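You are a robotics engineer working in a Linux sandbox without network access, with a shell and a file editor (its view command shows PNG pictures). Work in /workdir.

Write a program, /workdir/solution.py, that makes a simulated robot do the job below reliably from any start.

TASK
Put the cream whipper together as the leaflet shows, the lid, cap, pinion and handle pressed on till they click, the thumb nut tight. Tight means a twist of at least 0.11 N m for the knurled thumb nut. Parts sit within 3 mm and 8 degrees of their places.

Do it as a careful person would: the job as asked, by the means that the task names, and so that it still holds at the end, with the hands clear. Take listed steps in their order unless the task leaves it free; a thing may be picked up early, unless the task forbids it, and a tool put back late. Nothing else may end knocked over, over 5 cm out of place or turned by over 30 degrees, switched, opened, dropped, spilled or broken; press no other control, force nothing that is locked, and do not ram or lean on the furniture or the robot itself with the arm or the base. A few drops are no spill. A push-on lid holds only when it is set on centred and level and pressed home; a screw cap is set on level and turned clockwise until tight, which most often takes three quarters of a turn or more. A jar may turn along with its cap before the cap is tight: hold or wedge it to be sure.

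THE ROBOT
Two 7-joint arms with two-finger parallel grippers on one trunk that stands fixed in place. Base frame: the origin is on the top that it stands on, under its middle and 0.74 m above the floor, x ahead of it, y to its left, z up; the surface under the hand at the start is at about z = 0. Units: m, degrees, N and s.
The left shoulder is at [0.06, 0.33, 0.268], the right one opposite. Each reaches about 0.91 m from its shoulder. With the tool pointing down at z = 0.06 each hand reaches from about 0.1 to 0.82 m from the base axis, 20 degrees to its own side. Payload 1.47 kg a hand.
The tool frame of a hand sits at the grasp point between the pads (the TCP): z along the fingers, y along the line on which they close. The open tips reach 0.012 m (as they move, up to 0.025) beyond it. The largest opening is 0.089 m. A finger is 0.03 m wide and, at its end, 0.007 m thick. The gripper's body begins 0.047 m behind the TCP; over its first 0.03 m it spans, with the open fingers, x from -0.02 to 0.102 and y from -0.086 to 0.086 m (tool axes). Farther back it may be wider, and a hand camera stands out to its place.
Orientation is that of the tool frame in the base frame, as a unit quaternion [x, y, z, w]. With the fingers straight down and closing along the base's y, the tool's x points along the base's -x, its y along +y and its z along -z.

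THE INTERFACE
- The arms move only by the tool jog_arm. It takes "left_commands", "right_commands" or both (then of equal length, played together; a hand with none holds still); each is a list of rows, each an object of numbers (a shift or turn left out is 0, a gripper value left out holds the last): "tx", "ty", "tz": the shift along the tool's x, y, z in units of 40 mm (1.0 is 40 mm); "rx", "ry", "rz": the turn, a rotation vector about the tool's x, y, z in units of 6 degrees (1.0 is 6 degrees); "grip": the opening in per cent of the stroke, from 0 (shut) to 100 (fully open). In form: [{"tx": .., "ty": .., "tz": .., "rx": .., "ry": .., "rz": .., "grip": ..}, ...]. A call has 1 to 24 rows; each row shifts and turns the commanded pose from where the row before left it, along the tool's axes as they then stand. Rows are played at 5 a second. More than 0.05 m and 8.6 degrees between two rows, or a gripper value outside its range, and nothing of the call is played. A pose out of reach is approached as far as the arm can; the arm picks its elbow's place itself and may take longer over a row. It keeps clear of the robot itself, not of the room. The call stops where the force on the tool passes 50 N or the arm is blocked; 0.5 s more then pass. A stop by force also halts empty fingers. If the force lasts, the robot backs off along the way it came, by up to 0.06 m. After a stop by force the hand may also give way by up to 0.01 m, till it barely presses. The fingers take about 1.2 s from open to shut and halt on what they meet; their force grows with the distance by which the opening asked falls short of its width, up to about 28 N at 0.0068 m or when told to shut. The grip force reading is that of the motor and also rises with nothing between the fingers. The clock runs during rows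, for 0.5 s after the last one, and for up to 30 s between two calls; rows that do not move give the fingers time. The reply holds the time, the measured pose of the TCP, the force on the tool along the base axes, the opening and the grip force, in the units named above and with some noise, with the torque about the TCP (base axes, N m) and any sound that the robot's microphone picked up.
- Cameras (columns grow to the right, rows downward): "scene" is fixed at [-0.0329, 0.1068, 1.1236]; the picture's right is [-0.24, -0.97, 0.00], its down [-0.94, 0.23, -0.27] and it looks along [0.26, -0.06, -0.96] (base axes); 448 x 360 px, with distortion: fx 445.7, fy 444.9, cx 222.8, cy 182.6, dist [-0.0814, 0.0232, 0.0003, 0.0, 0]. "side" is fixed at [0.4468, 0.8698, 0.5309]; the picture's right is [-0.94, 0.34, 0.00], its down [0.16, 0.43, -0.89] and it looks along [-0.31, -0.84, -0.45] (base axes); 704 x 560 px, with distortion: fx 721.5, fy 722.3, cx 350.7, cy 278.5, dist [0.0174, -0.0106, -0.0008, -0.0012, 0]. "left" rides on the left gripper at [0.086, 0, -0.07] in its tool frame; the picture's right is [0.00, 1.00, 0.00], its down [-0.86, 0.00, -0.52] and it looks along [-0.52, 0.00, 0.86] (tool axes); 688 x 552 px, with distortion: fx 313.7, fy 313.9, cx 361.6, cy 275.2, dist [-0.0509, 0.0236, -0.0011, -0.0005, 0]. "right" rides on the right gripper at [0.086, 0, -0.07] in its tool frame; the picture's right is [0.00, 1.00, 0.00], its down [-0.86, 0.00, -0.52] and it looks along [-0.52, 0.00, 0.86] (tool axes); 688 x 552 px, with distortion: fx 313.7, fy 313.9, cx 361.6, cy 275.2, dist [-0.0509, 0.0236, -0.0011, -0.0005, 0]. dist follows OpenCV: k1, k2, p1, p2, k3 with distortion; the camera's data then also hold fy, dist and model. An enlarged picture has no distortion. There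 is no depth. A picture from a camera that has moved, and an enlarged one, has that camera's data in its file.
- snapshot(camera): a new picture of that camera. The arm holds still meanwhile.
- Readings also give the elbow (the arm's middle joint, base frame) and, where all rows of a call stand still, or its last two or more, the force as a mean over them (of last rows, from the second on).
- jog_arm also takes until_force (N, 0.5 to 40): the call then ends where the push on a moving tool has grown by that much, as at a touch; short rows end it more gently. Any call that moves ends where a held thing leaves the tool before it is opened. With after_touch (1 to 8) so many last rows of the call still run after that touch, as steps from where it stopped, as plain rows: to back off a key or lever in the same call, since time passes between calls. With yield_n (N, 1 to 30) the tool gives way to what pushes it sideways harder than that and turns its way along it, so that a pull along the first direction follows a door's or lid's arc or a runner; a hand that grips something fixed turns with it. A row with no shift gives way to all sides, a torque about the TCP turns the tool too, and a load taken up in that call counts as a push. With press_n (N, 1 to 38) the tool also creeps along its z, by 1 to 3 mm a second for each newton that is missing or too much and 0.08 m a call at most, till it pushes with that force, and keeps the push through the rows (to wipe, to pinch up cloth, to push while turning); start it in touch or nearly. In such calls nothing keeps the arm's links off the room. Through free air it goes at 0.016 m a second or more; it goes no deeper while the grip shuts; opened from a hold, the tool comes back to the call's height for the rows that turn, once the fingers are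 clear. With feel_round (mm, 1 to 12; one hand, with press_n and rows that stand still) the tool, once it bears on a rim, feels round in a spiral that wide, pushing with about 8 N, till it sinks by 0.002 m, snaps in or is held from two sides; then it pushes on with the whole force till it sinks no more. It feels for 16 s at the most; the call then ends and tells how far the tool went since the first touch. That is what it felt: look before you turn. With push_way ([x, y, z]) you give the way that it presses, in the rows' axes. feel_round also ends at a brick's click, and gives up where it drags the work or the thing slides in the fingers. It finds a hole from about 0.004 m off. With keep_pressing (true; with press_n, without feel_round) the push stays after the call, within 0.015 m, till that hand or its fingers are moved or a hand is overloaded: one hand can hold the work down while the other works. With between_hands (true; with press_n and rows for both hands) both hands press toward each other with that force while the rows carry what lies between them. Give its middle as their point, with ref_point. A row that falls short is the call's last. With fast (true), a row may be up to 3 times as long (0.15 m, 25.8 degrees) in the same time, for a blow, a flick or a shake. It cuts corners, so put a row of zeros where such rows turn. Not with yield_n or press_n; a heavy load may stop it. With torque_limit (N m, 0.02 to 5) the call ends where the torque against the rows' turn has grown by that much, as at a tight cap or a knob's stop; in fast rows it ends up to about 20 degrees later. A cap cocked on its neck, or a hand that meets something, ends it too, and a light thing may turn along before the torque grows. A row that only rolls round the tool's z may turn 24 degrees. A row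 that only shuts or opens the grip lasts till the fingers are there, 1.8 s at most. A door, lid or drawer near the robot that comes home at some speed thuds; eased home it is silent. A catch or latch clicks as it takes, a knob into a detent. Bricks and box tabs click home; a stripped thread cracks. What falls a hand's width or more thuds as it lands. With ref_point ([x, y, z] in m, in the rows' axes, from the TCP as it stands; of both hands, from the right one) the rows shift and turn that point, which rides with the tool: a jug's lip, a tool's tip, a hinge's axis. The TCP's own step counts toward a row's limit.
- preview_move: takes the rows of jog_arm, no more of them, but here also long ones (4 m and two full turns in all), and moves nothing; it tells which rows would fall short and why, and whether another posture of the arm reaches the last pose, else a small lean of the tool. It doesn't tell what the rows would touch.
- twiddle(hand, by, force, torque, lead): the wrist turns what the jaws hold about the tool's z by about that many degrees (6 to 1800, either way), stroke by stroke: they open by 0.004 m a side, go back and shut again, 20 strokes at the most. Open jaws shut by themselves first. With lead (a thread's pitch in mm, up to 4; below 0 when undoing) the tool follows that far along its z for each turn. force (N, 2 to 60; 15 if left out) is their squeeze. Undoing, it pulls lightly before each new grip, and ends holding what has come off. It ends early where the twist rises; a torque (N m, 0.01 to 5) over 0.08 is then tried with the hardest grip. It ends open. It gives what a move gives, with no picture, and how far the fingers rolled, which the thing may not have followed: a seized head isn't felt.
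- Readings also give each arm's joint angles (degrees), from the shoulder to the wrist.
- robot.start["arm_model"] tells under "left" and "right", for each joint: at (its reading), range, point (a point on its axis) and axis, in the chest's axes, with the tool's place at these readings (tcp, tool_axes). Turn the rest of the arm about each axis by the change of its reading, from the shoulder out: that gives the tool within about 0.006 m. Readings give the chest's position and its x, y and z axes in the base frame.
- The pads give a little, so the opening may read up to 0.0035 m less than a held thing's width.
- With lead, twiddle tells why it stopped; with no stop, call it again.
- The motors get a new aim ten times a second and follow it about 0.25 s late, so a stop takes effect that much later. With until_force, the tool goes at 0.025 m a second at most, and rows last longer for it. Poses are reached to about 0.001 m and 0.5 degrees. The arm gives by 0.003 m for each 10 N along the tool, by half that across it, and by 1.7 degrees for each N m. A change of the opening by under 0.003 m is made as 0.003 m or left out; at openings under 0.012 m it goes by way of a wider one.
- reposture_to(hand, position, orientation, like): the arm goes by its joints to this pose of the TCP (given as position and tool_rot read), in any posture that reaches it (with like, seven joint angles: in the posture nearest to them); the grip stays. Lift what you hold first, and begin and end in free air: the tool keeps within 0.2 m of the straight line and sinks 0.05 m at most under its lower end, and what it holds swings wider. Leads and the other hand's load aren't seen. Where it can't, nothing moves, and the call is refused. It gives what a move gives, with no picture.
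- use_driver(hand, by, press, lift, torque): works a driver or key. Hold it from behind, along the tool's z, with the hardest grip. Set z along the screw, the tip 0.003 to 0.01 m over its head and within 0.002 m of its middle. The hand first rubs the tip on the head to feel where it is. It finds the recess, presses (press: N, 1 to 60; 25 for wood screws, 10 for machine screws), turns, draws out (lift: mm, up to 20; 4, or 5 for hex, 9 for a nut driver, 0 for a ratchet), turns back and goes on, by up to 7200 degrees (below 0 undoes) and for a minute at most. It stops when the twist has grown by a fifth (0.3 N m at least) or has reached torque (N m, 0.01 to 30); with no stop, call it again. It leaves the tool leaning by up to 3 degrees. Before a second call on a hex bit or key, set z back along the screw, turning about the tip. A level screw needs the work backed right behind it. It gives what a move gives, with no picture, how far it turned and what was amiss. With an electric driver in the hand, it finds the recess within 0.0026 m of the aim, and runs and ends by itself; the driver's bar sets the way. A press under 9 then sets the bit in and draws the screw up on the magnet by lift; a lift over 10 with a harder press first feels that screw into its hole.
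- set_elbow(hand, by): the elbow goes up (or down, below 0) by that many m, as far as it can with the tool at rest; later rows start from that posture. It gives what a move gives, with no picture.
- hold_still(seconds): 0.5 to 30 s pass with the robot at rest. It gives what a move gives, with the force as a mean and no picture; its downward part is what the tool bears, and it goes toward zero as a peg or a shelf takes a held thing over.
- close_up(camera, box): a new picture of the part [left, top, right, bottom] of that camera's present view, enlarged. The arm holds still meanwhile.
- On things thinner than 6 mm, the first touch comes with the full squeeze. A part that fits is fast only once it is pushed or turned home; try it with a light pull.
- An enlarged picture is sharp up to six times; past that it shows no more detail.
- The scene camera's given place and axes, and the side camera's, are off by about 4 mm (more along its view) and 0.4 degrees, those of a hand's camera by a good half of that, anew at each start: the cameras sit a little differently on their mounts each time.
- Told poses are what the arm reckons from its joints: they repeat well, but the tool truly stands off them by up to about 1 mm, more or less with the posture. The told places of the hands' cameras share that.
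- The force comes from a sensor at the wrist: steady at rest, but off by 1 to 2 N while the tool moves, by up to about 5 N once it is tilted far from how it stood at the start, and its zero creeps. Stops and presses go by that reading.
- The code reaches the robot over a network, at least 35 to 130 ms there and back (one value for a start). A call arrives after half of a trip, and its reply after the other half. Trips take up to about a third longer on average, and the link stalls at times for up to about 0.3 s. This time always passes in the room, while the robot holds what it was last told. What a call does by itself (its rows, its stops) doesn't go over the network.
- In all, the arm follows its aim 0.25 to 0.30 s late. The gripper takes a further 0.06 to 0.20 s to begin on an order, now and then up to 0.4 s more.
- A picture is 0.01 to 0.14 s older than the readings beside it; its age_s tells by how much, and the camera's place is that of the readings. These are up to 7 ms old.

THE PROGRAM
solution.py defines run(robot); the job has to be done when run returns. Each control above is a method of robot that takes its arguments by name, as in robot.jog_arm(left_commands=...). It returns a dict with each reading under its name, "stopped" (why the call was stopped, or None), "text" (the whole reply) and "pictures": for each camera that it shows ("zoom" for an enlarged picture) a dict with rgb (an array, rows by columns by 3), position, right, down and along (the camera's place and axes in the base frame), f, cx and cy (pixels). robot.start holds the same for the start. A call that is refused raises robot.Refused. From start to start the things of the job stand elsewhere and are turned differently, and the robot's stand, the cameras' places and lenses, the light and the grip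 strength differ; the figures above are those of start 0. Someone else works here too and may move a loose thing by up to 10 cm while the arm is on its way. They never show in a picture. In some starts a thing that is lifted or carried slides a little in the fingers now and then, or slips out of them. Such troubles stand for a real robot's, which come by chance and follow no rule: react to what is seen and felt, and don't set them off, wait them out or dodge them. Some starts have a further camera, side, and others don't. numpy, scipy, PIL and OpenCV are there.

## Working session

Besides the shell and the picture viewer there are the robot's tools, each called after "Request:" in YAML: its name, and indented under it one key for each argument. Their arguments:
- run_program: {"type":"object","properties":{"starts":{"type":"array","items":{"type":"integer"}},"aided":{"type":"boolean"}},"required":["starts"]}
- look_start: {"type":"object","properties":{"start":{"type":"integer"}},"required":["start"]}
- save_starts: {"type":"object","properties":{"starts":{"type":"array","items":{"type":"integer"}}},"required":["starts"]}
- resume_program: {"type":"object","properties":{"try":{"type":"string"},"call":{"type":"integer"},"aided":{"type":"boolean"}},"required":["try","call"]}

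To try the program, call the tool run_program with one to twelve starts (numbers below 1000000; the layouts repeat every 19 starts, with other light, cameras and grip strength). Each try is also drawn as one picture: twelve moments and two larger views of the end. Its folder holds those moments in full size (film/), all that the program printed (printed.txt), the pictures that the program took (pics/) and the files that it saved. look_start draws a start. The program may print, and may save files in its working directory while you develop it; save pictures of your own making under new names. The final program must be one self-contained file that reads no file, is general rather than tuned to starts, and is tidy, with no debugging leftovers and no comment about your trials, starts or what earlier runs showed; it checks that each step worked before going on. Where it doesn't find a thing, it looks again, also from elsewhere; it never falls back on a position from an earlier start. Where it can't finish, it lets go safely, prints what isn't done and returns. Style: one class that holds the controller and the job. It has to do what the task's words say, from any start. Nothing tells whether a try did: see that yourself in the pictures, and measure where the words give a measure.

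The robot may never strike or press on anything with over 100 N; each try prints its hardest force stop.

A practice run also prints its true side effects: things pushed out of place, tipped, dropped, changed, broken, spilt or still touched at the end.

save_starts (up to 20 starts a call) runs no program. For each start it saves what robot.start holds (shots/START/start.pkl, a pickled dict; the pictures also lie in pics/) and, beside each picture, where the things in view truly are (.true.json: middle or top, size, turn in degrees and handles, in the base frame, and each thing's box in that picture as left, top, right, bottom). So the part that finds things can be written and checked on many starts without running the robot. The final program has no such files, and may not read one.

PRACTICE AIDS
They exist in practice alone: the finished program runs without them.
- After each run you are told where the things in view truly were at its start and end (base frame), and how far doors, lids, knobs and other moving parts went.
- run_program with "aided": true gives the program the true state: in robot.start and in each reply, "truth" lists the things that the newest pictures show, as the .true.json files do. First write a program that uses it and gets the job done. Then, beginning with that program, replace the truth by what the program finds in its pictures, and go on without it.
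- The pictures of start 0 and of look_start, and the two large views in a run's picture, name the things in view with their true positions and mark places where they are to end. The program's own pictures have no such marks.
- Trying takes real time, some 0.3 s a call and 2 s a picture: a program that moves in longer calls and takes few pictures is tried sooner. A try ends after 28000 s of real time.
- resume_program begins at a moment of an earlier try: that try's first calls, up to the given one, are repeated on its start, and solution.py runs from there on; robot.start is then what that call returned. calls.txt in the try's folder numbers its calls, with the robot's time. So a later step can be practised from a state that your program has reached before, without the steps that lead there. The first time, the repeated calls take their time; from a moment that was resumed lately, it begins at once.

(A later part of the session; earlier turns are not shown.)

View /workdir/v/scenesA.png

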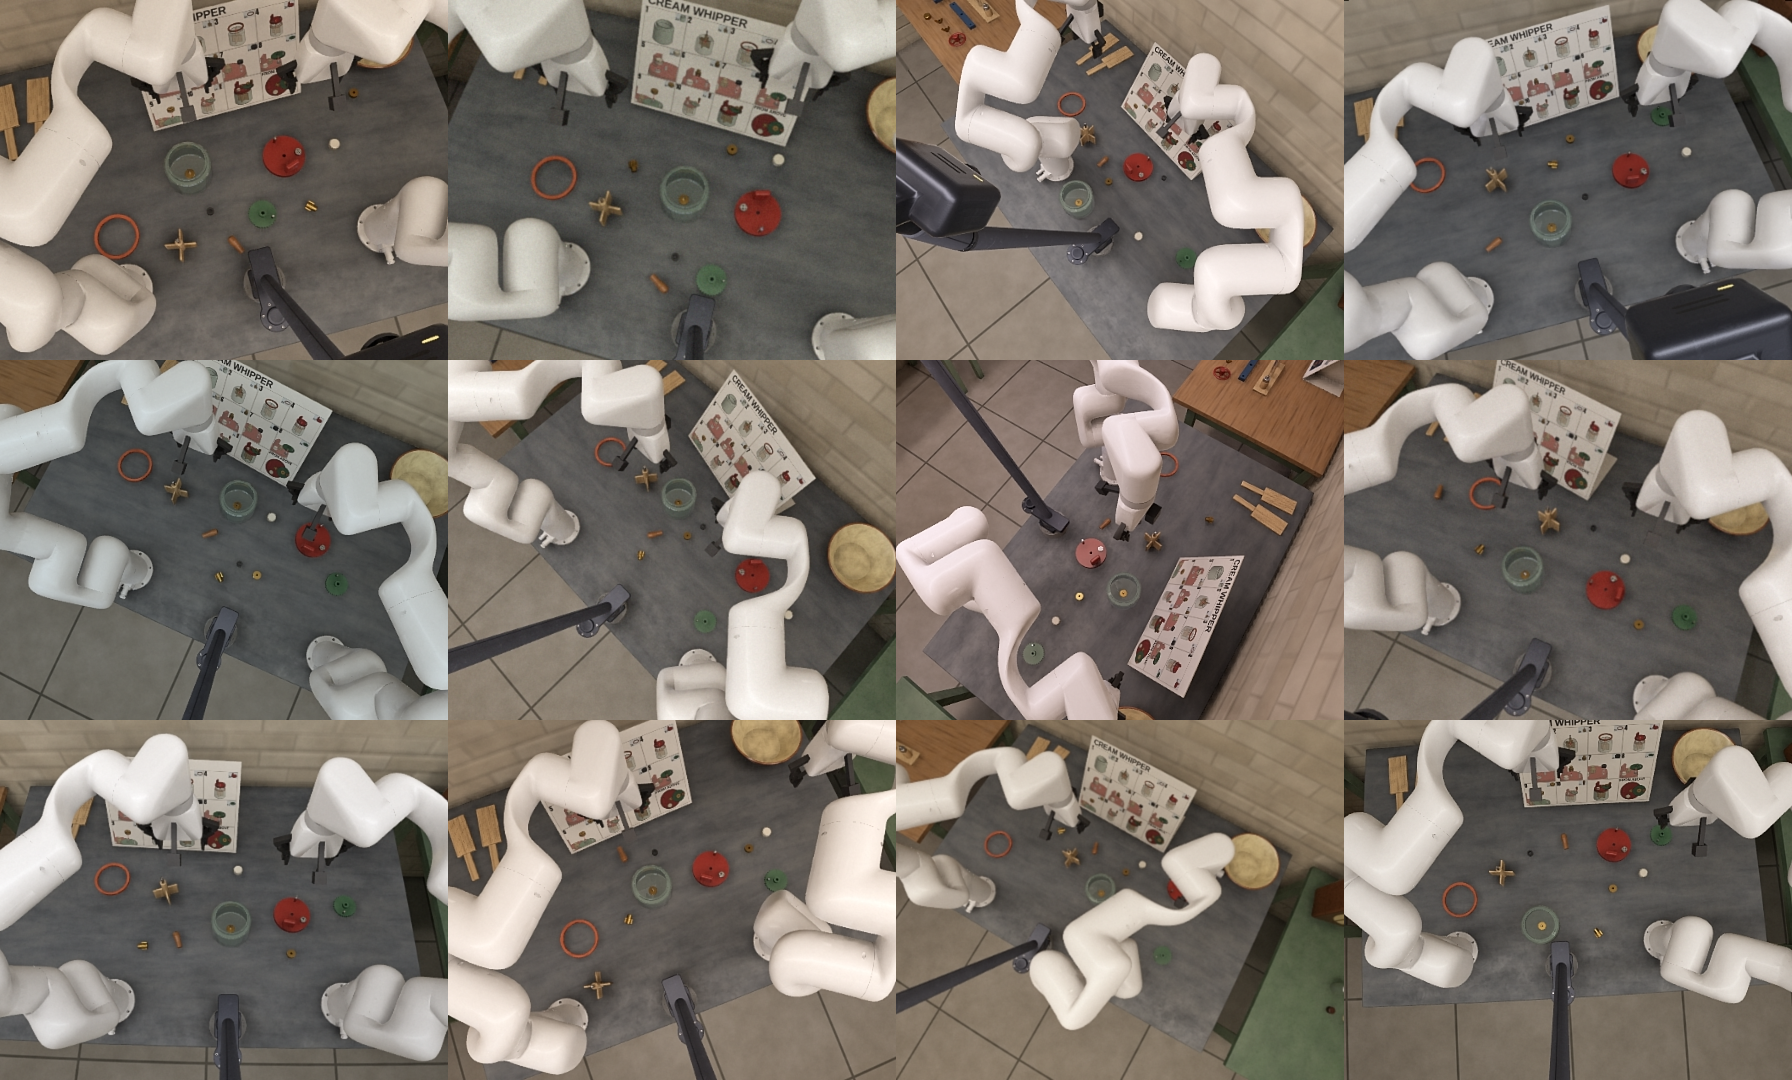

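View /workdir/v/scenesB.png

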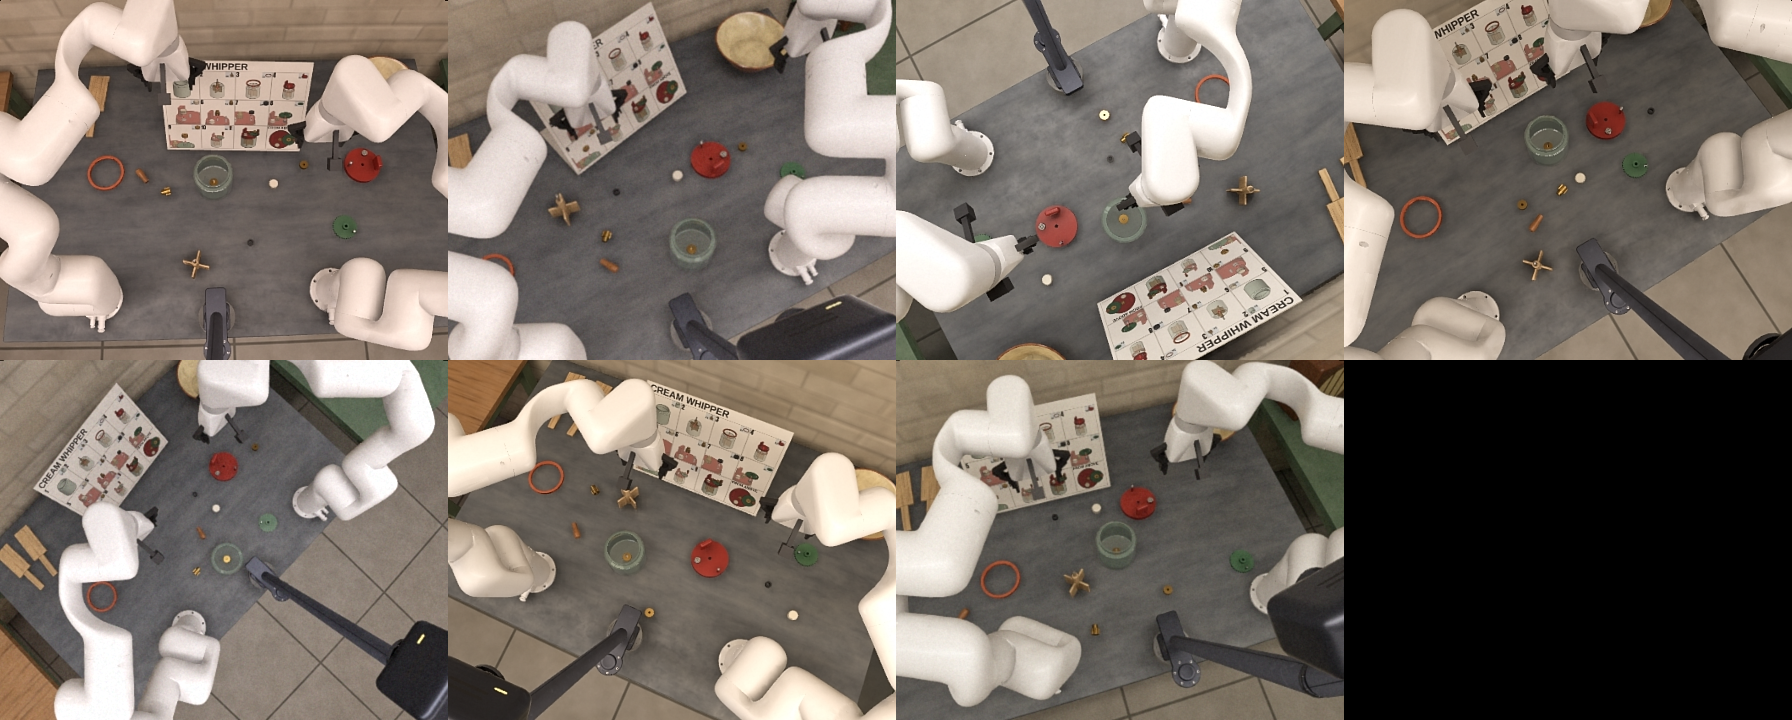

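```bash
cd /workdir; mkdir -p dev; cat > dev/base.py <<'E'
import numpy as np, cv2, pickle, json
from scipy.spatial.transform import Rotation as Rot

def down(yaw=0.0):
    return Rot.from_euler('z', yaw, degrees=True).as_matrix() @ np.diag([-1.0, 1.0, -1.0])

class Base:
    def __init__(self, robot):
        self.robot = robot
        self.last = robot.start
        self.n = 0
    def pose(self, h):
        return np.array(self.last[h + '_position']), Rot.from_quat(self.last[h + '_tool_rot']).as_matrix()
    def rows(self, p0, R0, p1, R1, step=0.04, turn=8.0):
        rv = Rot.from_matrix(R0.T @ R1).as_rotvec()
        n = int(max(1, np.ceil(np.linalg.norm(p1 - p0) / step), np.ceil(np.degrees(np.linalg.norm(rv)) / turn)))
        out = []
        for i in range(n):
            Ri = R0 @ Rot.from_rotvec(rv * i / n).as_matrix()
            t = Ri.T @ (p1 - p0) / n / 0.04
            r = np.degrees(rv) / n / 6
            out.append(dict(tx=t[0], ty=t[1], tz=t[2], rx=r[0], ry=r[1], rz=r[2]))
        return [{k: float(v) for k, v in r.items()} for r in out]
    def jog(self, h, rows, **kw):
        for i in range(0, len(rows), 24):
            self.last = self.robot.jog_arm(**{h + '_commands': rows[i:i + 24]}, **kw)
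            if self.last['stopped']:
                print('STOP', self.last['stopped']); break
        return self.last
    def move(self, h, p, R=None, step=0.04, **kw):
        p0, R0 = self.pose(h)
        R = R0 if R is None else R
        return self.jog(h, self.rows(p0, R0, np.array(p, float), R, step), **kw)
    def grip(self, h, w):
        return self.jog(h, [dict(grip=float(np.clip(w / 0.089 * 100, 0, 100)))])
    def save(self, name, pic, extra=None):
        cv2.imwrite(name + '.png', pic['rgb'][..., ::-1])
        d = {k: (v.tolist() if hasattr(v, 'tolist') else v) for k, v in pic.items() if k != 'rgb'}
        if extra: d.update(extra)
        json.dump(d, open(name + '.json', 'w'))
    def snap(self, cam):
        self.last = {**self.last, **self.robot.snapshot(camera=cam)}
        return self.last['pictures'][cam]
    def zoom(self, cam, box):
        r = self.robot.close_up(camera=cam, box=[int(round(b)) for b in box])
        return r['pictures']['zoom']
    def project(self, pic, P):
        d = np.array(P, float) - pic['position']
        x, y = d @ pic['right'] / (d @ pic['along']), d @ pic['down'] / (d @ pic['along'])
        k = pic.get('dist', np.zeros(5)); r2 = x * x + y * y
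        s = 1 + k[0] * r2 + k[1] * r2 * r2
        return np.array([pic['f'] * x * s + pic['cx'], pic.get('fy', pic['f']) * y * s + pic['cy']])
E
cat > dev/e1.py <<'E'
def run(robot):
    b = Base(robot)
    print(robot.start.get('truth'))
    # look at the leaflet with the left hand
    R = Rot.from_euler('y', -20, degrees=True).as_matrix() @ down(0)
    r = b.move('left', [0.36, 0.03, 0.30], R)
    print(r['text']); print(r.keys(), r['pictures'].keys())
    p = b.snap('left'); print(b.last['text'])
    b.save('look0', p)
    r = b.move('left', [0.40, -0.02, 0.32], down(0))
    p = b.snap('left')
    b.save('look1', p)
    for i,(x,y) in enumerate([(0,0),(1,0),(2,0),(0,1),(1,1),(2,1)]):
        r = robot.close_up(camera='left', box=[150+x*140, 220+y*110, 150+x*140+160, 220+y*110+128])
        print(r['text']); print({k:(v if k!='rgb' else v.shape) for k,v in r['pictures']['zoom'].items()})
        b.save('z%d'%i, r['pictures']['zoom'])
E
cat dev/base.py dev/e1.py > solution.py
```

```text
(no output)
```

Request:
run_program:
  starts: [0]
  aided: true

```text
start 0: the program ran to its end; ended at 4 s after 10 calls; force stops 0; side effects: none; picture: runs/002_start0/film.png
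truly, at the start (base frame, m): whipper jar middle [0.316, 0.116, 0.055], turned 81.0 degrees; wooden dasher middle [0.133, 0.176, 0.062], turned 81.0 degrees; rubber sealing ring middle [0.197, 0.333, 0.004], turned -69.0 degrees; black spacer middle [0.206, 0.087, 0.005], turned -172.0 degrees; crank wheel middle [0.168, -0.042, 0.012], turned -123.0 degrees; whipper lid middle [0.305, -0.137, 0.028], turned 20.0 degrees; strainer cap middle [0.307, -0.278, 0.009], turned -74.0 degrees; brass pinion middle [0.156, -0.169, 0.01], turned -134.0 degrees; knurled thumb nut middle [0.439, -0.376, 0.008], turned 3.0 degrees; crank handle middle [0.107, 0.043, 0.009], turned 142.0 degrees; whipper leaflet middle [0.563, -0.02, 0.133], turned -87.0 degrees
truly, at the end (base frame, m): whipper jar middle [0.316, 0.116, 0.055], turned 81.0 degrees; wooden dasher middle [0.133, 0.176, 0.062], turned 81.0 degrees; rubber sealing ring middle [0.197, 0.333, 0.004], turned -69.0 degrees; black spacer middle [0.206, 0.087, 0.005], turned -172.0 degrees; crank wheel middle [0.168, -0.042, 0.012], turned -123.0 degrees; whipper lid middle [0.305, -0.137, 0.028], turned 20.0 degrees; strainer cap middle [0.307, -0.278, 0.009], turned -74.0 degrees; brass pinion middle [0.156, -0.169, 0.01], turned -134.0 degrees; knurled thumb nut middle [0.439, -0.376, 0.008], turned 3.0 degrees; crank handle middle [0.107, 0.043, 0.009], turned 142.0 degrees; whipper leaflet middle [0.563, -0.02, 0.133], turned -87.0 degrees
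-0.443, 0.5409]
left joints allow a turn about the tool's z of: [60.0, -340.0]
chest position: [0.0, 0.0001, 0.268]
chest axes: [[1.0, 0.0, 0.0], [0.0, 1.0, 0.0], [0.0, 0.0, 1.0]]
dict_keys(['stopped', 'text', 't', 'left_position', 'left_tool_rot', 'left_wrist_force', 'left_ft_torque', 'left_grip_width', 'left_finger_force', 'left_joint angles', 'left_elbow', 'right_position', 'right_tool_rot', 'right_wrist_force', 'right_ft_torque', 'right_grip_width', 'right_finger_force', 'right_joint angles', 'right_elbow', "left joints allow a turn about the tool's z of", 'chest position', 'chest axes', 'truth', 'pictures']) dict_keys([])
taken
4.19 times; it has an f, cx and cy of its own
{'position': array([ 0.3137, -0.0196,  0.389 ]), 'right': array([0.0066, 1.    , 0.0053]), 'down': array([ 0.8558, -0.0085,  0.5173]), 'along': array([ 0.5173,  0.0011, -0.8558]), 'f': 1314.1, 'cx': 904.2, 'cy': 235.3, 'age_s': 0.017, 'rgb': (548, 688, 3)}
4.26 times; it has an f, cx and cy of its own
{'position': array([ 0.3136, -0.0197,  0.3891]), 'right': array([0.0069, 1.    , 0.005 ]), 'down': array([ 0.8554, -0.0085,  0.5178]), 'along': array([ 5.179e-01,  7.000e-04, -8.554e-01]), 'f': 1334.9, 'cx': 307.7, 'cy': 235.8, 'age_s': 0.023, 'rgb': (548, 688, 3)}
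4.16 times; it has an f, cx and cy of its own
{'position': array([ 0.3135, -0.0196,  0.3891]), 'right': array([0.0069, 1.    , 0.0049]), 'down': array([ 0.8553, -0.0085,  0.5181]), 'along': array([ 5.181e-01,  6.000e-04, -8.553e-01]), 'f': 1304.5, 'cx': -285.2, 'cy': 235.4, 'age_s': 0.029, 'rgb': (548, 688, 3)}
4.12 times; it has an f, cx and cy of its own
{'position': array([ 0.3134, -0.0196,  0.389 ]), 'right': array([0.0069, 1.    , 0.0049]), 'down': array([ 0.8552, -0.0085,  0.5181]), 'along': array([ 5.182e-01,  7.000e-04, -8.553e-01]), 'f': 1291.6, 'cx': 897.6, 'cy': -226.2, 'age_s': 0.046, 'rgb': (548, 688, 3)}
4.17 times; it has an f, cx and cy of its own
{'position': array([ 0.3134, -0.0196,  0.389 ]), 'right': array([0.0068, 1.    , 0.0049]), 'down': array([ 0.8552, -0.0085,  0.5182]), 'along': array([ 5.182e-01,  7.000e-04, -8.552e-01]), 'f': 1306.8, 'cx': 307.7, 'cy': -228.9, 'age_s': 0.019, 'rgb': (548, 688, 3)}
4.10 times; it has an f, cx and cy of its own
{'position': array([ 0.3135, -0.0194,  0.3889]), 'right': array([0.0067, 1.    , 0.0053]), 'down': array([ 0.8549, -0.0085,  0.5187]), 'along': array([ 0.5188,  0.001 , -0.8549]), 'f': 1287.4, 'cx': -280.2, 'cy': -225.9, 'age_s': 0.035, 'rgb': (548, 688, 3)}
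```

```bash
cd /workdir; ls -R runs/002_start0 | head -60; cat runs/002_start0/calls.txt; head -c 5000 runs/002_start0/printed.txt
```

```text
runs/002_start0:
calls.txt
film
film.png
look0.json
look0.png
look1.json
look1.png
pics
printed.txt
solution.py
z0.json
z0.png
z1.json
z1.png
z2.json
z2.png
z3.json
z3.png
z4.json
z4.png
z5.json
z5.png

runs/002_start0/film:
00_0s.png
01_0s.png
02_0s.png
03_0s.png
04_0s.png
05_0s.png
06_4s.png
07_4s.png
08_4s.png
09_4s.png
10_4s.png
11_4s.png

runs/002_start0/pics:
000_left.json
000_left.png
000_right.json
000_right.png
000_scene.json
000_scene.png
000_side.json
000_side.png
002_left.json
002_left.png
004_left.json
004_left.png
005_zoom.json
005_zoom.png
006_zoom.json
006_zoom.png
007_zoom.json
007_zoom.png
008_zoom.json
008_zoom.png
009_zoom.json
1 1.3 s jog_arm
2 1.4 s snapshot
3 2.7 s jog_arm
4 2.8 s snapshot
5 2.9 s close_up
6 3.1 s close_up
7 3.2 s close_up
8 3.4 s close_up
9 3.5 s close_up
10 3.7 s close_up
[{'name': 'whipper jar', 'centre': [0.316, 0.116, 0.055], 'size': [0.116, 0.116, 0.109], 'yaw': 81.0, 'tilt': 0, 'foot_top_z': [0.0, 0.109]}, {'name': 'wooden dasher', 'centre': [0.133, 0.176, 0.062], 'size': [0.076, 0.076, 0.123], 'yaw': 81.0, 'tilt': 0, 'foot_top_z': [0.0, 0.123]}, {'name': 'rubber sealing ring', 'centre': [0.197, 0.333, 0.004], 'size': [0.114, 0.114, 0.008], 'yaw': -69.0, 'tilt': 0, 'foot_top_z': [0.0, 0.008]}, {'name': 'black spacer', 'centre': [0.206, 0.087, 0.005], 'size': [0.019, 0.019, 0.009], 'yaw': -172.0, 'tilt': 0, 'foot_top_z': [0.0, 0.009]}, {'name': 'crank wheel', 'centre': [0.168, -0.042, 0.012], 'size': [0.069, 0.069, 0.024], 'yaw': -123.0, 'tilt': 0, 'foot_top_z': [0.0, 0.024]}, {'name': 'whipper lid', 'centre': [0.305, -0.137, 0.028], 'size': [0.112, 0.112, 0.056], 'yaw': 20.0, 'tilt':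 0, 'foot_top_z': [0.0, 0.056]}, {'name': 'strainer cap', 'centre': [0.307, -0.278, 0.009], 'size': [0.027, 0.027, 0.017], 'yaw': -74.0, 'tilt': 0, 'foot_top_z': [0.0, 0.017]}, {'name': 'brass pinion', 'centre': [0.156, -0.169, 0.01], 'size': [0.02, 0.02, 0.028], 'yaw': -134.0, 'tilt': 90, 'foot_top_z': [0.0, 0.02]}, {'name': 'knurled thumb nut', 'centre': [0.439, -0.376, 0.008], 'size': [0.025, 0.025, 0.016], 'yaw': 3.0, 'tilt': 0, 'foot_top_z': [0.0, 0.016]}, {'name': 'crank handle', 'centre': [0.107, 0.043, 0.009], 'size': [0.02, 0.02, 0.051], 'yaw': 142.0, 'tilt': 86, 'foot_top_z': [-0.004, 0.023]}, {'name': 'whipper leaflet', 'centre': [0.563, -0.02, 0.133], 'size': [0.42, 0.193, 0.265], 'yaw': -87.0, 'tilt': 0, 'foot_top_z': [0.0, 0.265]}]
t: 1.3
left_position: [0.3594, 0.0302, 0.3002]
left_tool_rot: [-0.002, 0.985, -0.001, 0.174]
left_wrist_force: [0.3, -0.2, -0.2]
left_ft_torque: [0.03, 0.04, 0.01]
left_grip_width: 0.0889
left_finger_force: 0.1
left_joint angles: [49.5, -20.6, 2.5, 130.2, -17.2, 58.9, -120.3]
left_elbow: [0.0229, 0.37, 0.5608]
right_position: [0.3518, -0.1709, 0.3222]
right_tool_rot: [-0.001, 1.0, -0.001, 0.0]
right_wrist_force: [-0.1, 0.0, 0.0]
right_ft_torque: [0.01, -0.01, 0.0]
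right_grip_width: 0.0889
right_finger_force: 0.0
right_joint angles: [61.4, -32.3, -24.7, 127.9, -13.0, 82.3, -138.1]
right_elbow: [0.024, -0.443, 0.5409]
left joints allow a turn about the tool's z of: [60.0, -340.0]
chest position: [0.0, 0.0001, 0.268]
chest axes: [[1.0, 0.0, 0.0], [0.0, 1.0, 0.0], [0.0, 0.0, 1.0]]
dict_keys(['stopped', 'text', 't', 'left_position', 'left_tool_rot', 'left_wrist_force', 'left_ft_torque', 'left_grip_width', 'left_finger_force', 'left_joint angles', 'left_elbow', 'right_position', 'right_tool_rot', 'right_wrist_force', 'right_ft_torque', 'right_grip_width', 'right_finger_force', 'right_joint angles', 'right_elbow', "left joints allow a turn about the tool's z of", 'chest position', 'chest axes', 'truth', 'pictures']) dict_keys([])
taken
4.19 times; it has an f, cx and cy of its own
{'position': array([ 0.3137, -0.0196,  0.389 ]), 'right': array([0.0066, 1.    , 0.0053]), 'down': array([ 0.8558, -0.0085,  0.5173]), 'along': array([ 0.5173,  0.0011, -0.8558]), 'f': 1314.1, 'cx': 904.2, 'cy': 235.3, 'age_s': 0.017, 'rgb': (548, 688, 3)}
4.26 times; it has an f, cx and cy of its own
{'position': array([ 0.3136, -0.0197,  0.3891]), 'right': array([0.0069, 1.    , 0.005 ]), 'down': array([ 0.8554, -0.0085,  0.5178]), 'along': array([ 5.179e-01,  7.000e-04, -8.554e-01]), 'f': 1334.9, 'cx': 307.7, 'cy': 235.8, 'age_s': 0.023, 'rgb': (548, 688, 3)}
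4.16 times; it has an f, cx and cy of its own
{'position': array([ 0.3135, -0.0196,  0.3891]), 'right': array([0.0069, 1.    , 0.0049]), 'down': array([ 0.8553, -0.0085,  0.5181]), 'along': array([ 5.181e-01,  6.000e-04, -8.553e-01]), 'f': 1304.5, 'cx': -285.2, 'cy': 235.4, 'age_s': 0.029, 'rgb': (548, 688, 3)}
4.12 times; it has an f, cx and cy of its own
{'position': array([ 0.3134, -0.0196,  0.389 ]), 'right': array([0.0069, 1.    , 0.0049]), 'down': array([ 0.8552, -0.0085,  0.5181]), 'along': array([ 5.182e-01,  7.000e-04, -8.553e-01]), 'f': 1291.6, 'cx': 897.6, 'cy': -226.2, 'age_s': 0.046, 'rgb': (548, 688, 3)}
4.17 times; it has an f, cx and cy of its own
{'position': array([ 0.3134, -0.0196,  0.389 ]), 'right': array([0.0068, 1.    , 0.0049]), 'down': array([ 0.8552, -0.0085,  0.5182]), 'along': array([ 5.182e-01,  7.000e-04, -8.552e-01]), 'f': 1306.8, 'cx': 307.7, 'cy': -228.9, 'age_s': 0.019, 'rgb': (548, 688, 3)}
4.10 times; it has an f, cx and cy of its own
{'position': array([ 0.3135, -0.0194,  0.3889]), 'right': array([0.0067, 1.    , 0.0053]), 'down': array([ 0.8549, -0.0085,  0.5187]), 'along': array([ 0.5188,  0.001 , -0.8549]), 'f': 1287.4, 'cx': -280.2, 'cy': -225.9, 'age_s': 0.035, 'rgb': (548, 688, 3)}
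```

View /workdir/runs/002_start0/look0.png

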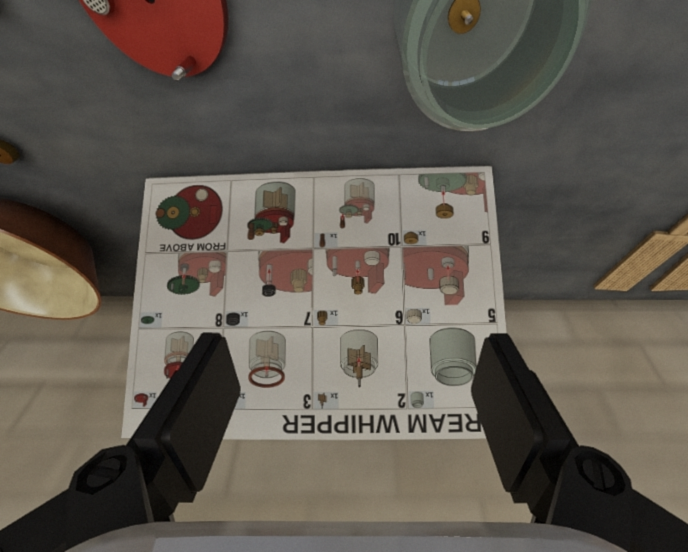

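View /workdir/runs/002_start0/look1.png

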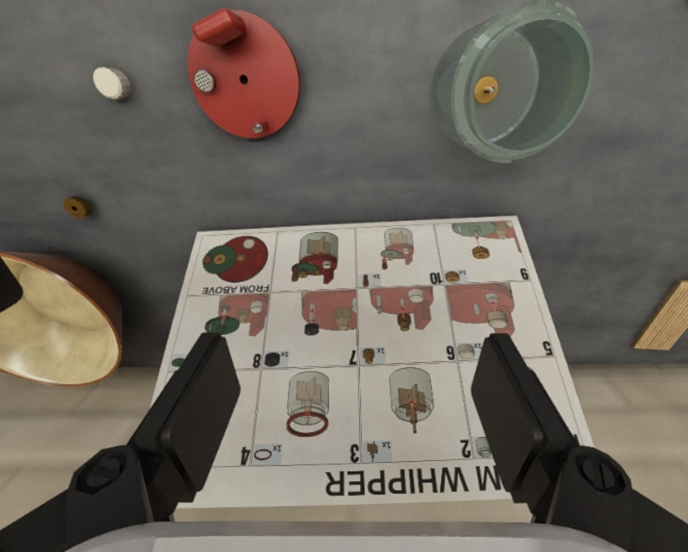

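```bash
cd /workdir; cat > dev/e2.py <<'E'
def run(robot):
    b = Base(robot)
    T={t['name']:np.array(t['centre']) for t in robot.start['truth']}
    b.move('right', [0.30, -0.40, 0.32], down(0))
    R = Rot.from_euler('y', -45, degrees=True).as_matrix() @ down(0)
    r = b.move('left', [0.42, -0.02, 0.30], R)
    p = b.snap('left')
    b.save('look0', p)
    c=T['whipper leaflet']; a=np.radians(-87); u=np.array([np.cos(a),np.sin(a),0]); n=np.array([-u[1],u[0],0])
    up=n*0.193+np.array([0,0,0.265])
    for j in range(3):
        for i in range(4):
            P=c+u*(i-1.5)*0.1+up*(0.24-0.29*j)
            q=b.project(p,P); w=0.065/((P-p['position'])@p['along'])*313*1.25
            box=[max(0,q[0]-w),max(0,q[1]-w*.8),min(688,q[0]+w),min(552,q[1]+w*.8)]
            b.save('p%d'%(j*4+i), b.zoom('left',box))
E
cat dev/base.py dev/e2.py > solution.py
```

```text
(no output)
```

Request:
run_program:
  starts: [0]
  aided: true

```text
start 0: the program ran to its end; ended at 6 s after 15 calls; force stops 0; side effects: none; picture: runs/003_start0/film.png
truly, at the start (base frame, m): whipper jar middle [0.316, 0.116, 0.055], turned 81.0 degrees; wooden dasher middle [0.133, 0.176, 0.062], turned 81.0 degrees; rubber sealing ring middle [0.197, 0.333, 0.004], turned -69.0 degrees; black spacer middle [0.206, 0.087, 0.005], turned -172.0 degrees; crank wheel middle [0.168, -0.042, 0.012], turned -123.0 degrees; whipper lid middle [0.305, -0.137, 0.028], turned 20.0 degrees; strainer cap middle [0.307, -0.278, 0.009], turned -74.0 degrees; brass pinion middle [0.156, -0.169, 0.01], turned -134.0 degrees; knurled thumb nut middle [0.439, -0.376, 0.008], turned 3.0 degrees; crank handle middle [0.107, 0.043, 0.009], turned 142.0 degrees; whipper leaflet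 middle [0.563, -0.02, 0.133], turned -87.0 degrees
truly, at the end (base frame, m): whipper jar middle [0.316, 0.116, 0.055], turned 81.0 degrees; wooden dasher middle [0.133, 0.176, 0.062], turned 81.0 degrees; rubber sealing ring middle [0.197, 0.333, 0.004], turned -69.0 degrees; black spacer middle [0.206, 0.087, 0.005], turned -172.0 degrees; crank wheel middle [0.168, -0.042, 0.012], turned -123.0 degrees; whipper lid middle [0.305, -0.137, 0.028], turned 20.0 degrees; strainer cap middle [0.307, -0.278, 0.009], turned -74.0 degrees; brass pinion middle [0.156, -0.169, 0.01], turned -134.0 degrees; knurled thumb nut middle [0.439, -0.376, 0.008], turned 3.0 degrees; crank handle middle [0.107, 0.043, 0.009], turned 142.0 degrees; whipper leaflet middle [0.563, -0.02, 0.133], turned -87.0 degrees; cream pancheon middle [0.582, -0.46, 0.04], turned -90.0 degrees
```

```bash
cd /workdir; cat > dev/mont.py <<'E'
import sys,cv2,numpy as np
# usage: mont.py out cols scale rot files...
out,cols,sc,rot=sys.argv[1],int(sys.argv[2]),float(sys.argv[3]),int(sys.argv[4])
ims=[]
for f in sys.argv[5:]:
    i=cv2.imread(f)
    if rot: i=cv2.rotate(i,cv2.ROTATE_180)
    i=cv2.resize(i,None,fx=sc,fy=sc,interpolation=cv2.INTER_AREA if sc<1 else cv2.INTER_CUBIC)
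    cv2.putText(i,'/'.join(f.split('/')[-2:])[-34:-4],(3,12),0,0.4,(0,255,255),1)
    ims.append(i)
H=max(i.shape[0] for i in ims);W=max(i.shape[1] for i in ims)
M=np.zeros((H*((len(ims)+cols-1)//cols),W*cols,3),np.uint8)
for k,i in enumerate(ims): M[k//cols*H:k//cols*H+i.shape[0],k%cols*W:k%cols*W+i.shape[1]]=i
cv2.imwrite(out,M)
E
cd runs/003_start0; python3 ../../dev/mont.py ../../v/a.png 3 0.9 1 p{0,1,2,3,4,5}.png;  python3 ../../dev/mont.py ../../v/b.png 3 0.9 1 p{6,7,8,9,10,11}.png
```

```text
(no output)
```

View /workdir/v/a.png

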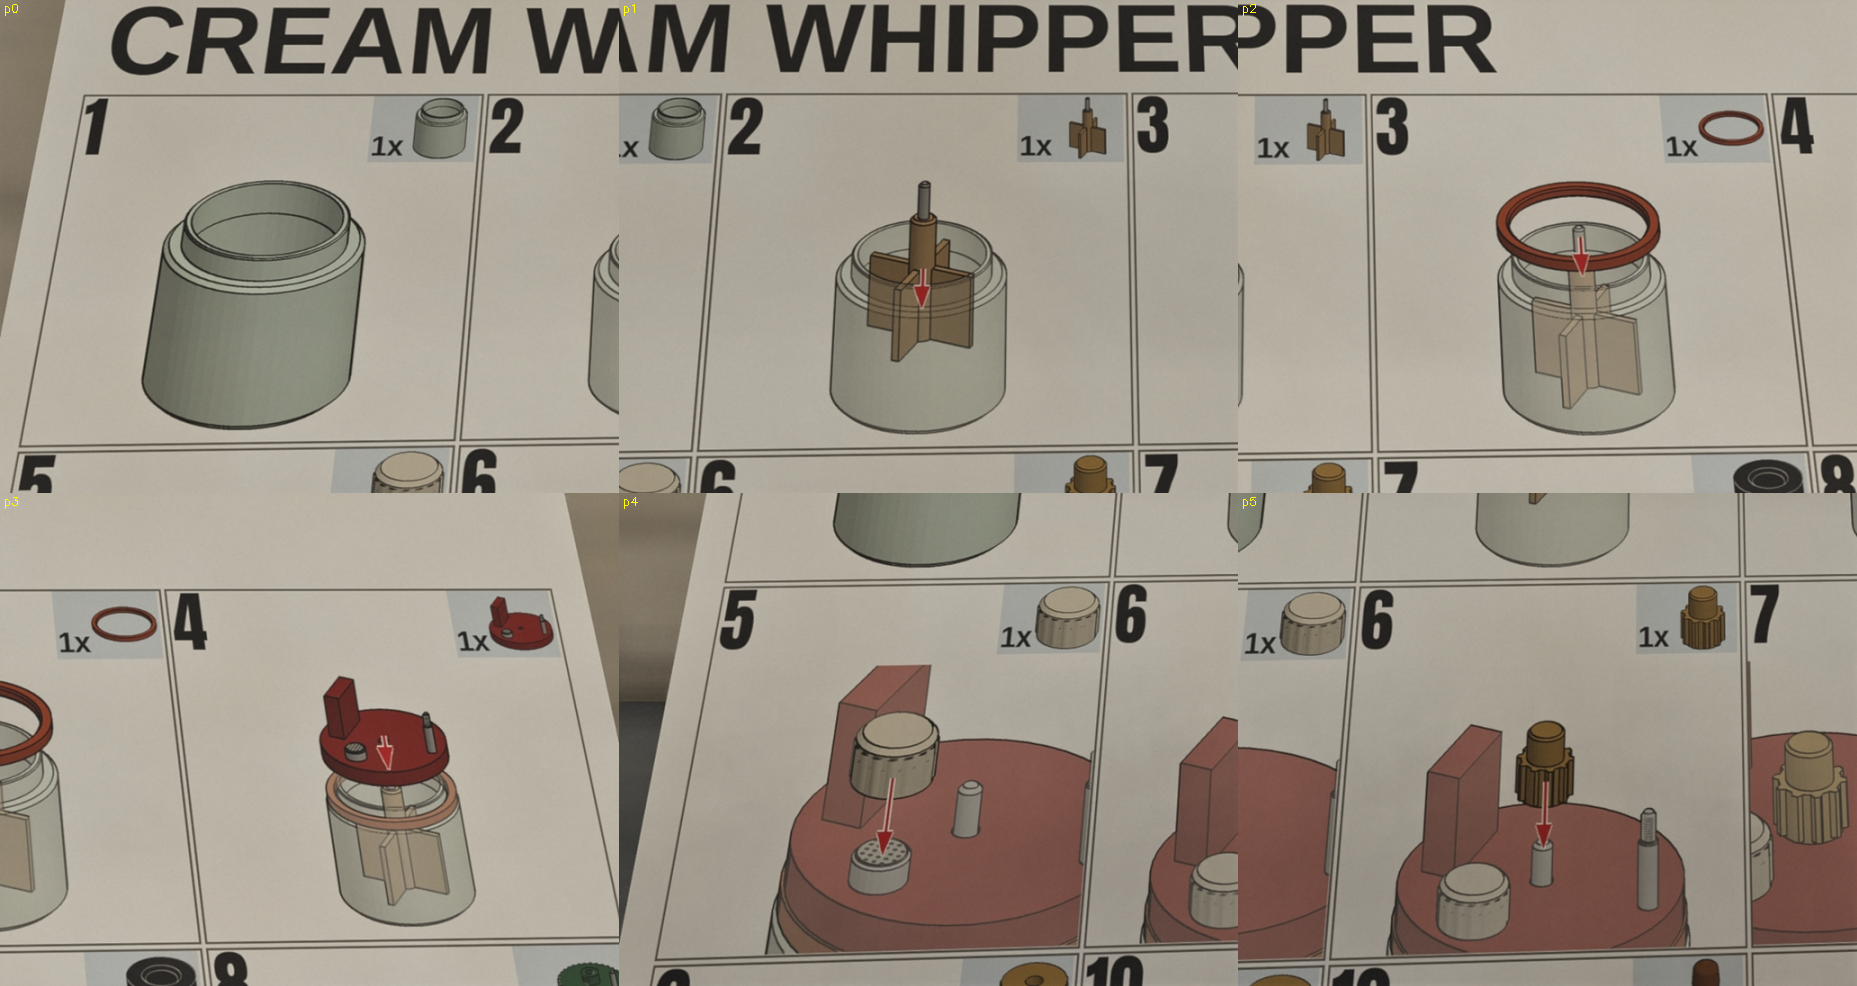

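View /workdir/v/b.png

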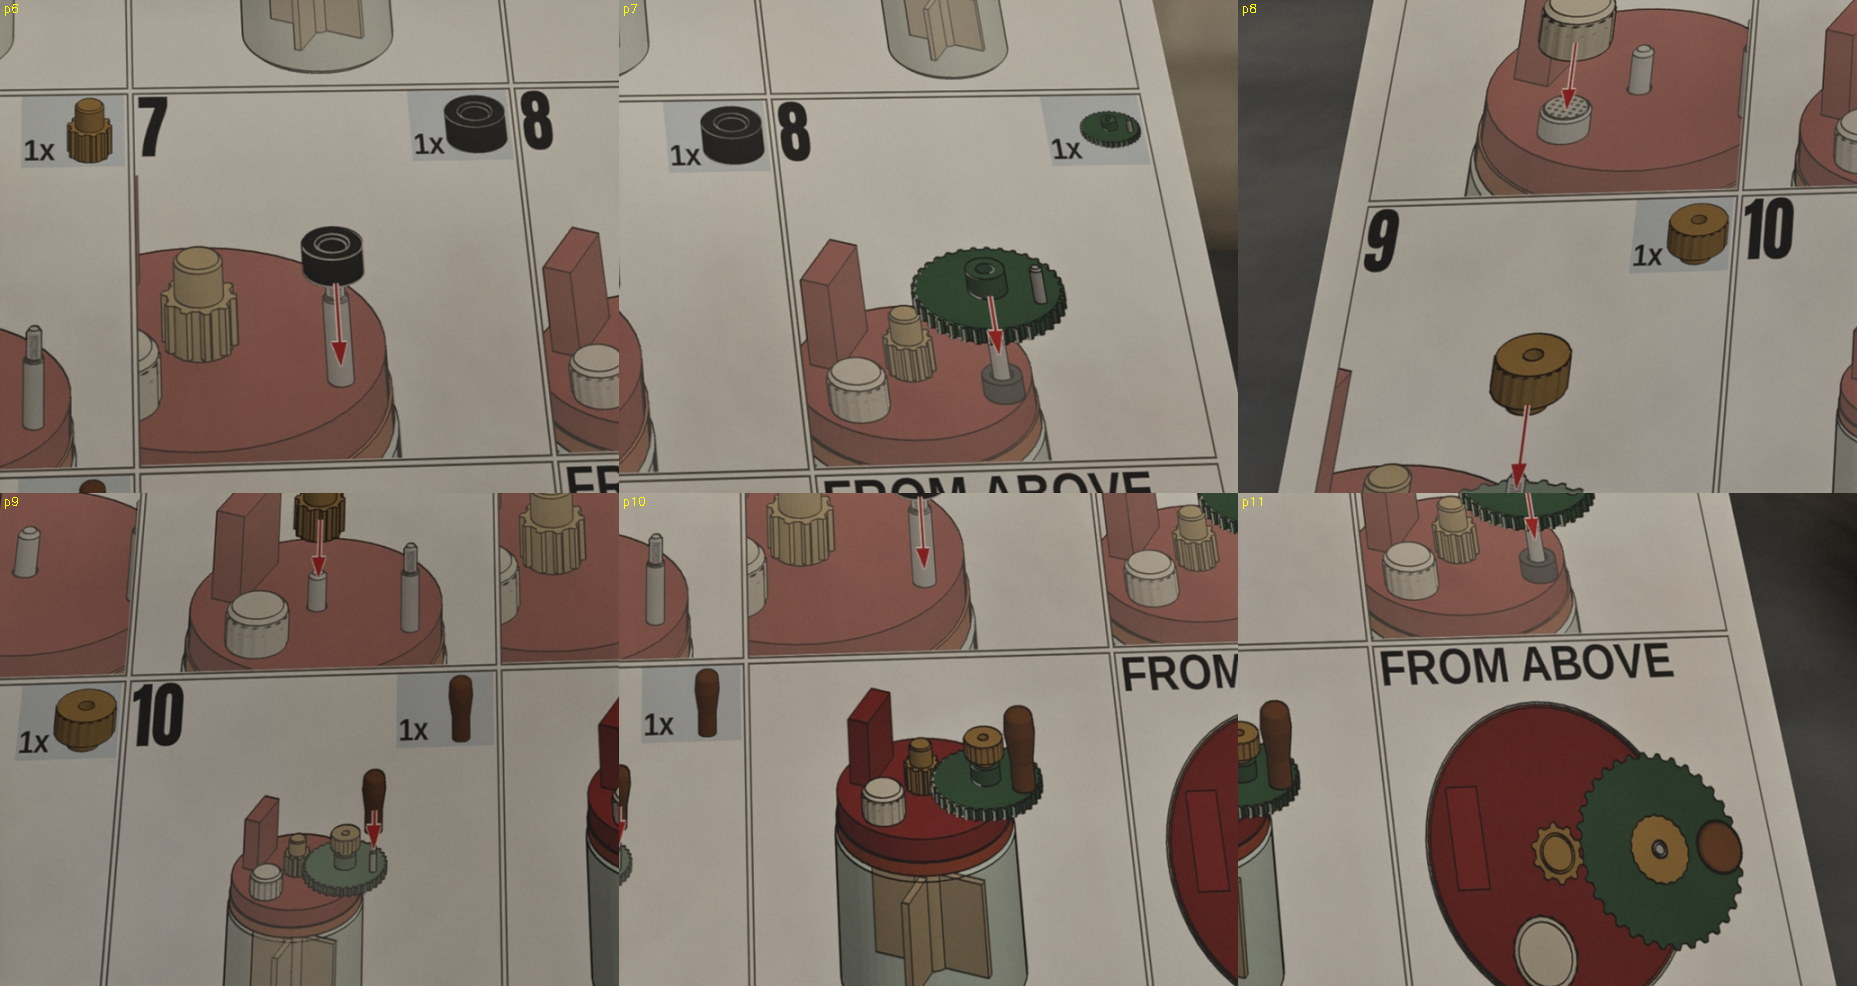

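```bash
cd /workdir; cat >> dev/base.py <<'E'
    CAM = np.array([0.086, 0, -0.07])
    def view(self, h, P, dist, elev, yaw, off=15.0):
        """camera looks at P from elevation elev (deg above horizontal), heading yaw; P is `off` deg above the axis in the picture"""
        pitch = (90 - 31.07 - elev) + off
        R = Rot.from_euler('z', yaw, degrees=True).as_matrix() @ Rot.from_euler('y', -pitch, degrees=True).as_matrix() @ down(0)
        d = np.array([np.cos(np.radians(elev)) * np.cos(np.radians(yaw)), np.cos(np.radians(elev)) * np.sin(np.radians(yaw)), -np.sin(np.radians(elev))])
        c = np.array(P) - d * dist
        return c - R @ self.CAM, R
    def zoom_at(self, h, P, rad, pic=None):
        pic = pic or self.snap(h)
        q = self.project(pic, P)
        w = max(rad / ((np.array(P) - pic['position']) @ pic['along']) * pic['f'] * 1.25, 57)
        q = np.clip(q, [w, w * .8], [688 - w, 552 - w * .8])
        return self.zoom(h, [q[0] - w, q[1] - w * .8, q[0] + w, q[1] + w * .8])
E
cat > dev/e3.py <<'E'
def run(robot):
    b = Base(robot)
    T={t['name']:np.array(t['centre']) for t in robot.start['truth']}
    S={t['name']:np.array(t['size']) for t in robot.start['truth']}
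    for h,names,park in (('left',['whipper jar','wooden dasher','rubber sealing ring','crank handle','brass pinion','black spacer'],[0.35,0.4,0.35]),('right',['whipper lid','strainer cap','knurled thumb nut','crank wheel'],[0.35,-0.4,0.35])):
        o='right' if h=='left' else 'left'
        b.move(o,[0.35,-0.45 if h=='left' else 0.45,0.35],down(0))
        for n in names:
            P=T[n]; rad=S[n].max()*0.65
            yaw0=-45 if h=='left' else 45
            for k,(dist,elev,yaw,off) in enumerate([(0.23,90,yaw0,31),(0.26,60,yaw0,15),(0.28,45,yaw0,15)]):
                if n in('whipper jar','wooden dasher'): dist+=0.03
                p,R=b.view(h,P,dist,elev,yaw,off)
                b.move(h,p,R); robot.hold_still(seconds=0.5)
                b.save(n.split()[-1]+str(k), b.zoom_at(h,P,rad), dict(centre=P.tolist()))
            p,R=b.pose(h); b.move(h,[p[0],p[1],0.25],down(yaw0))
E
cat dev/base.py dev/e3.py > solution.py
```

```text
(no output)
```

Request:
run_program:
  starts: [8]
  aided: true

```text
start 8: the program ran to its end; ended at 107 s after 132 calls; force stops 0; side effects: none; picture: runs/004_start8/film.png
truly, at the start (base frame, m): whipper jar middle [0.284, -0.006, 0.055], turned -44.0 degrees; wooden dasher middle [0.398, 0.198, 0.062], turned -161.0 degrees; rubber sealing ring middle [0.45, 0.383, 0.004], turned -99.0 degrees; black spacer middle [0.492, -0.295, 0.005], turned -62.0 degrees; crank wheel middle [0.367, -0.367, 0.012], turned 160.0 degrees; whipper lid middle [0.333, -0.195, 0.028], turned -14.0 degrees; strainer cap middle [0.485, -0.028, 0.009], turned 151.0 degrees; brass pinion middle [0.225, 0.259, 0.01], turned 97.0 degrees; knurled thumb nut middle [0.208, -0.186, 0.008], turned 2.0 degrees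; crank handle middle [0.247, 0.155, 0.009], turned 133.0 degrees; whipper leaflet middle [0.66, 0.184, 0.133], turned -93.0 degrees
truly, at the end (base frame, m): whipper jar middle [0.284, -0.006, 0.055], turned -44.0 degrees; wooden dasher middle [0.398, 0.198, 0.062], turned -161.0 degrees; rubber sealing ring middle [0.45, 0.383, 0.004], turned -99.0 degrees; black spacer middle [0.492, -0.295, 0.005], turned -62.0 degrees; crank wheel middle [0.367, -0.367, 0.012], turned 160.0 degrees; whipper lid middle [0.333, -0.195, 0.028], turned -14.0 degrees; strainer cap middle [0.485, -0.028, 0.009], turned 151.0 degrees; brass pinion middle [0.225, 0.259, 0.01], turned 97.0 degrees; knurled thumb nut middle [0.208, -0.186, 0.008], turned 2.0 degrees; crank handle middle [0.247, 0.155, 0.009], turned 133.0 degrees; cream pancheon middle [0.682, -0.41, 0.04], turned -90.0 degrees
```

```bash
cd /workdir/runs/004_start8; python3 ../../dev/mont.py ../../v/a.png 3 0.8 1 jar?.png dasher?.png ring?.png;  python3 ../../dev/mont.py ../../v/b.png 3 0.8 1 lid?.png wheel?.png;  python3 ../../dev/mont.py ../../v/c.png 5 0.55 1 {handle,pinion,spacer,cap,nut}0.png {handle,pinion,spacer,cap,nut}1.png {handle,pinion,spacer,cap,nut}2.png
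```

```text
(no output)
```

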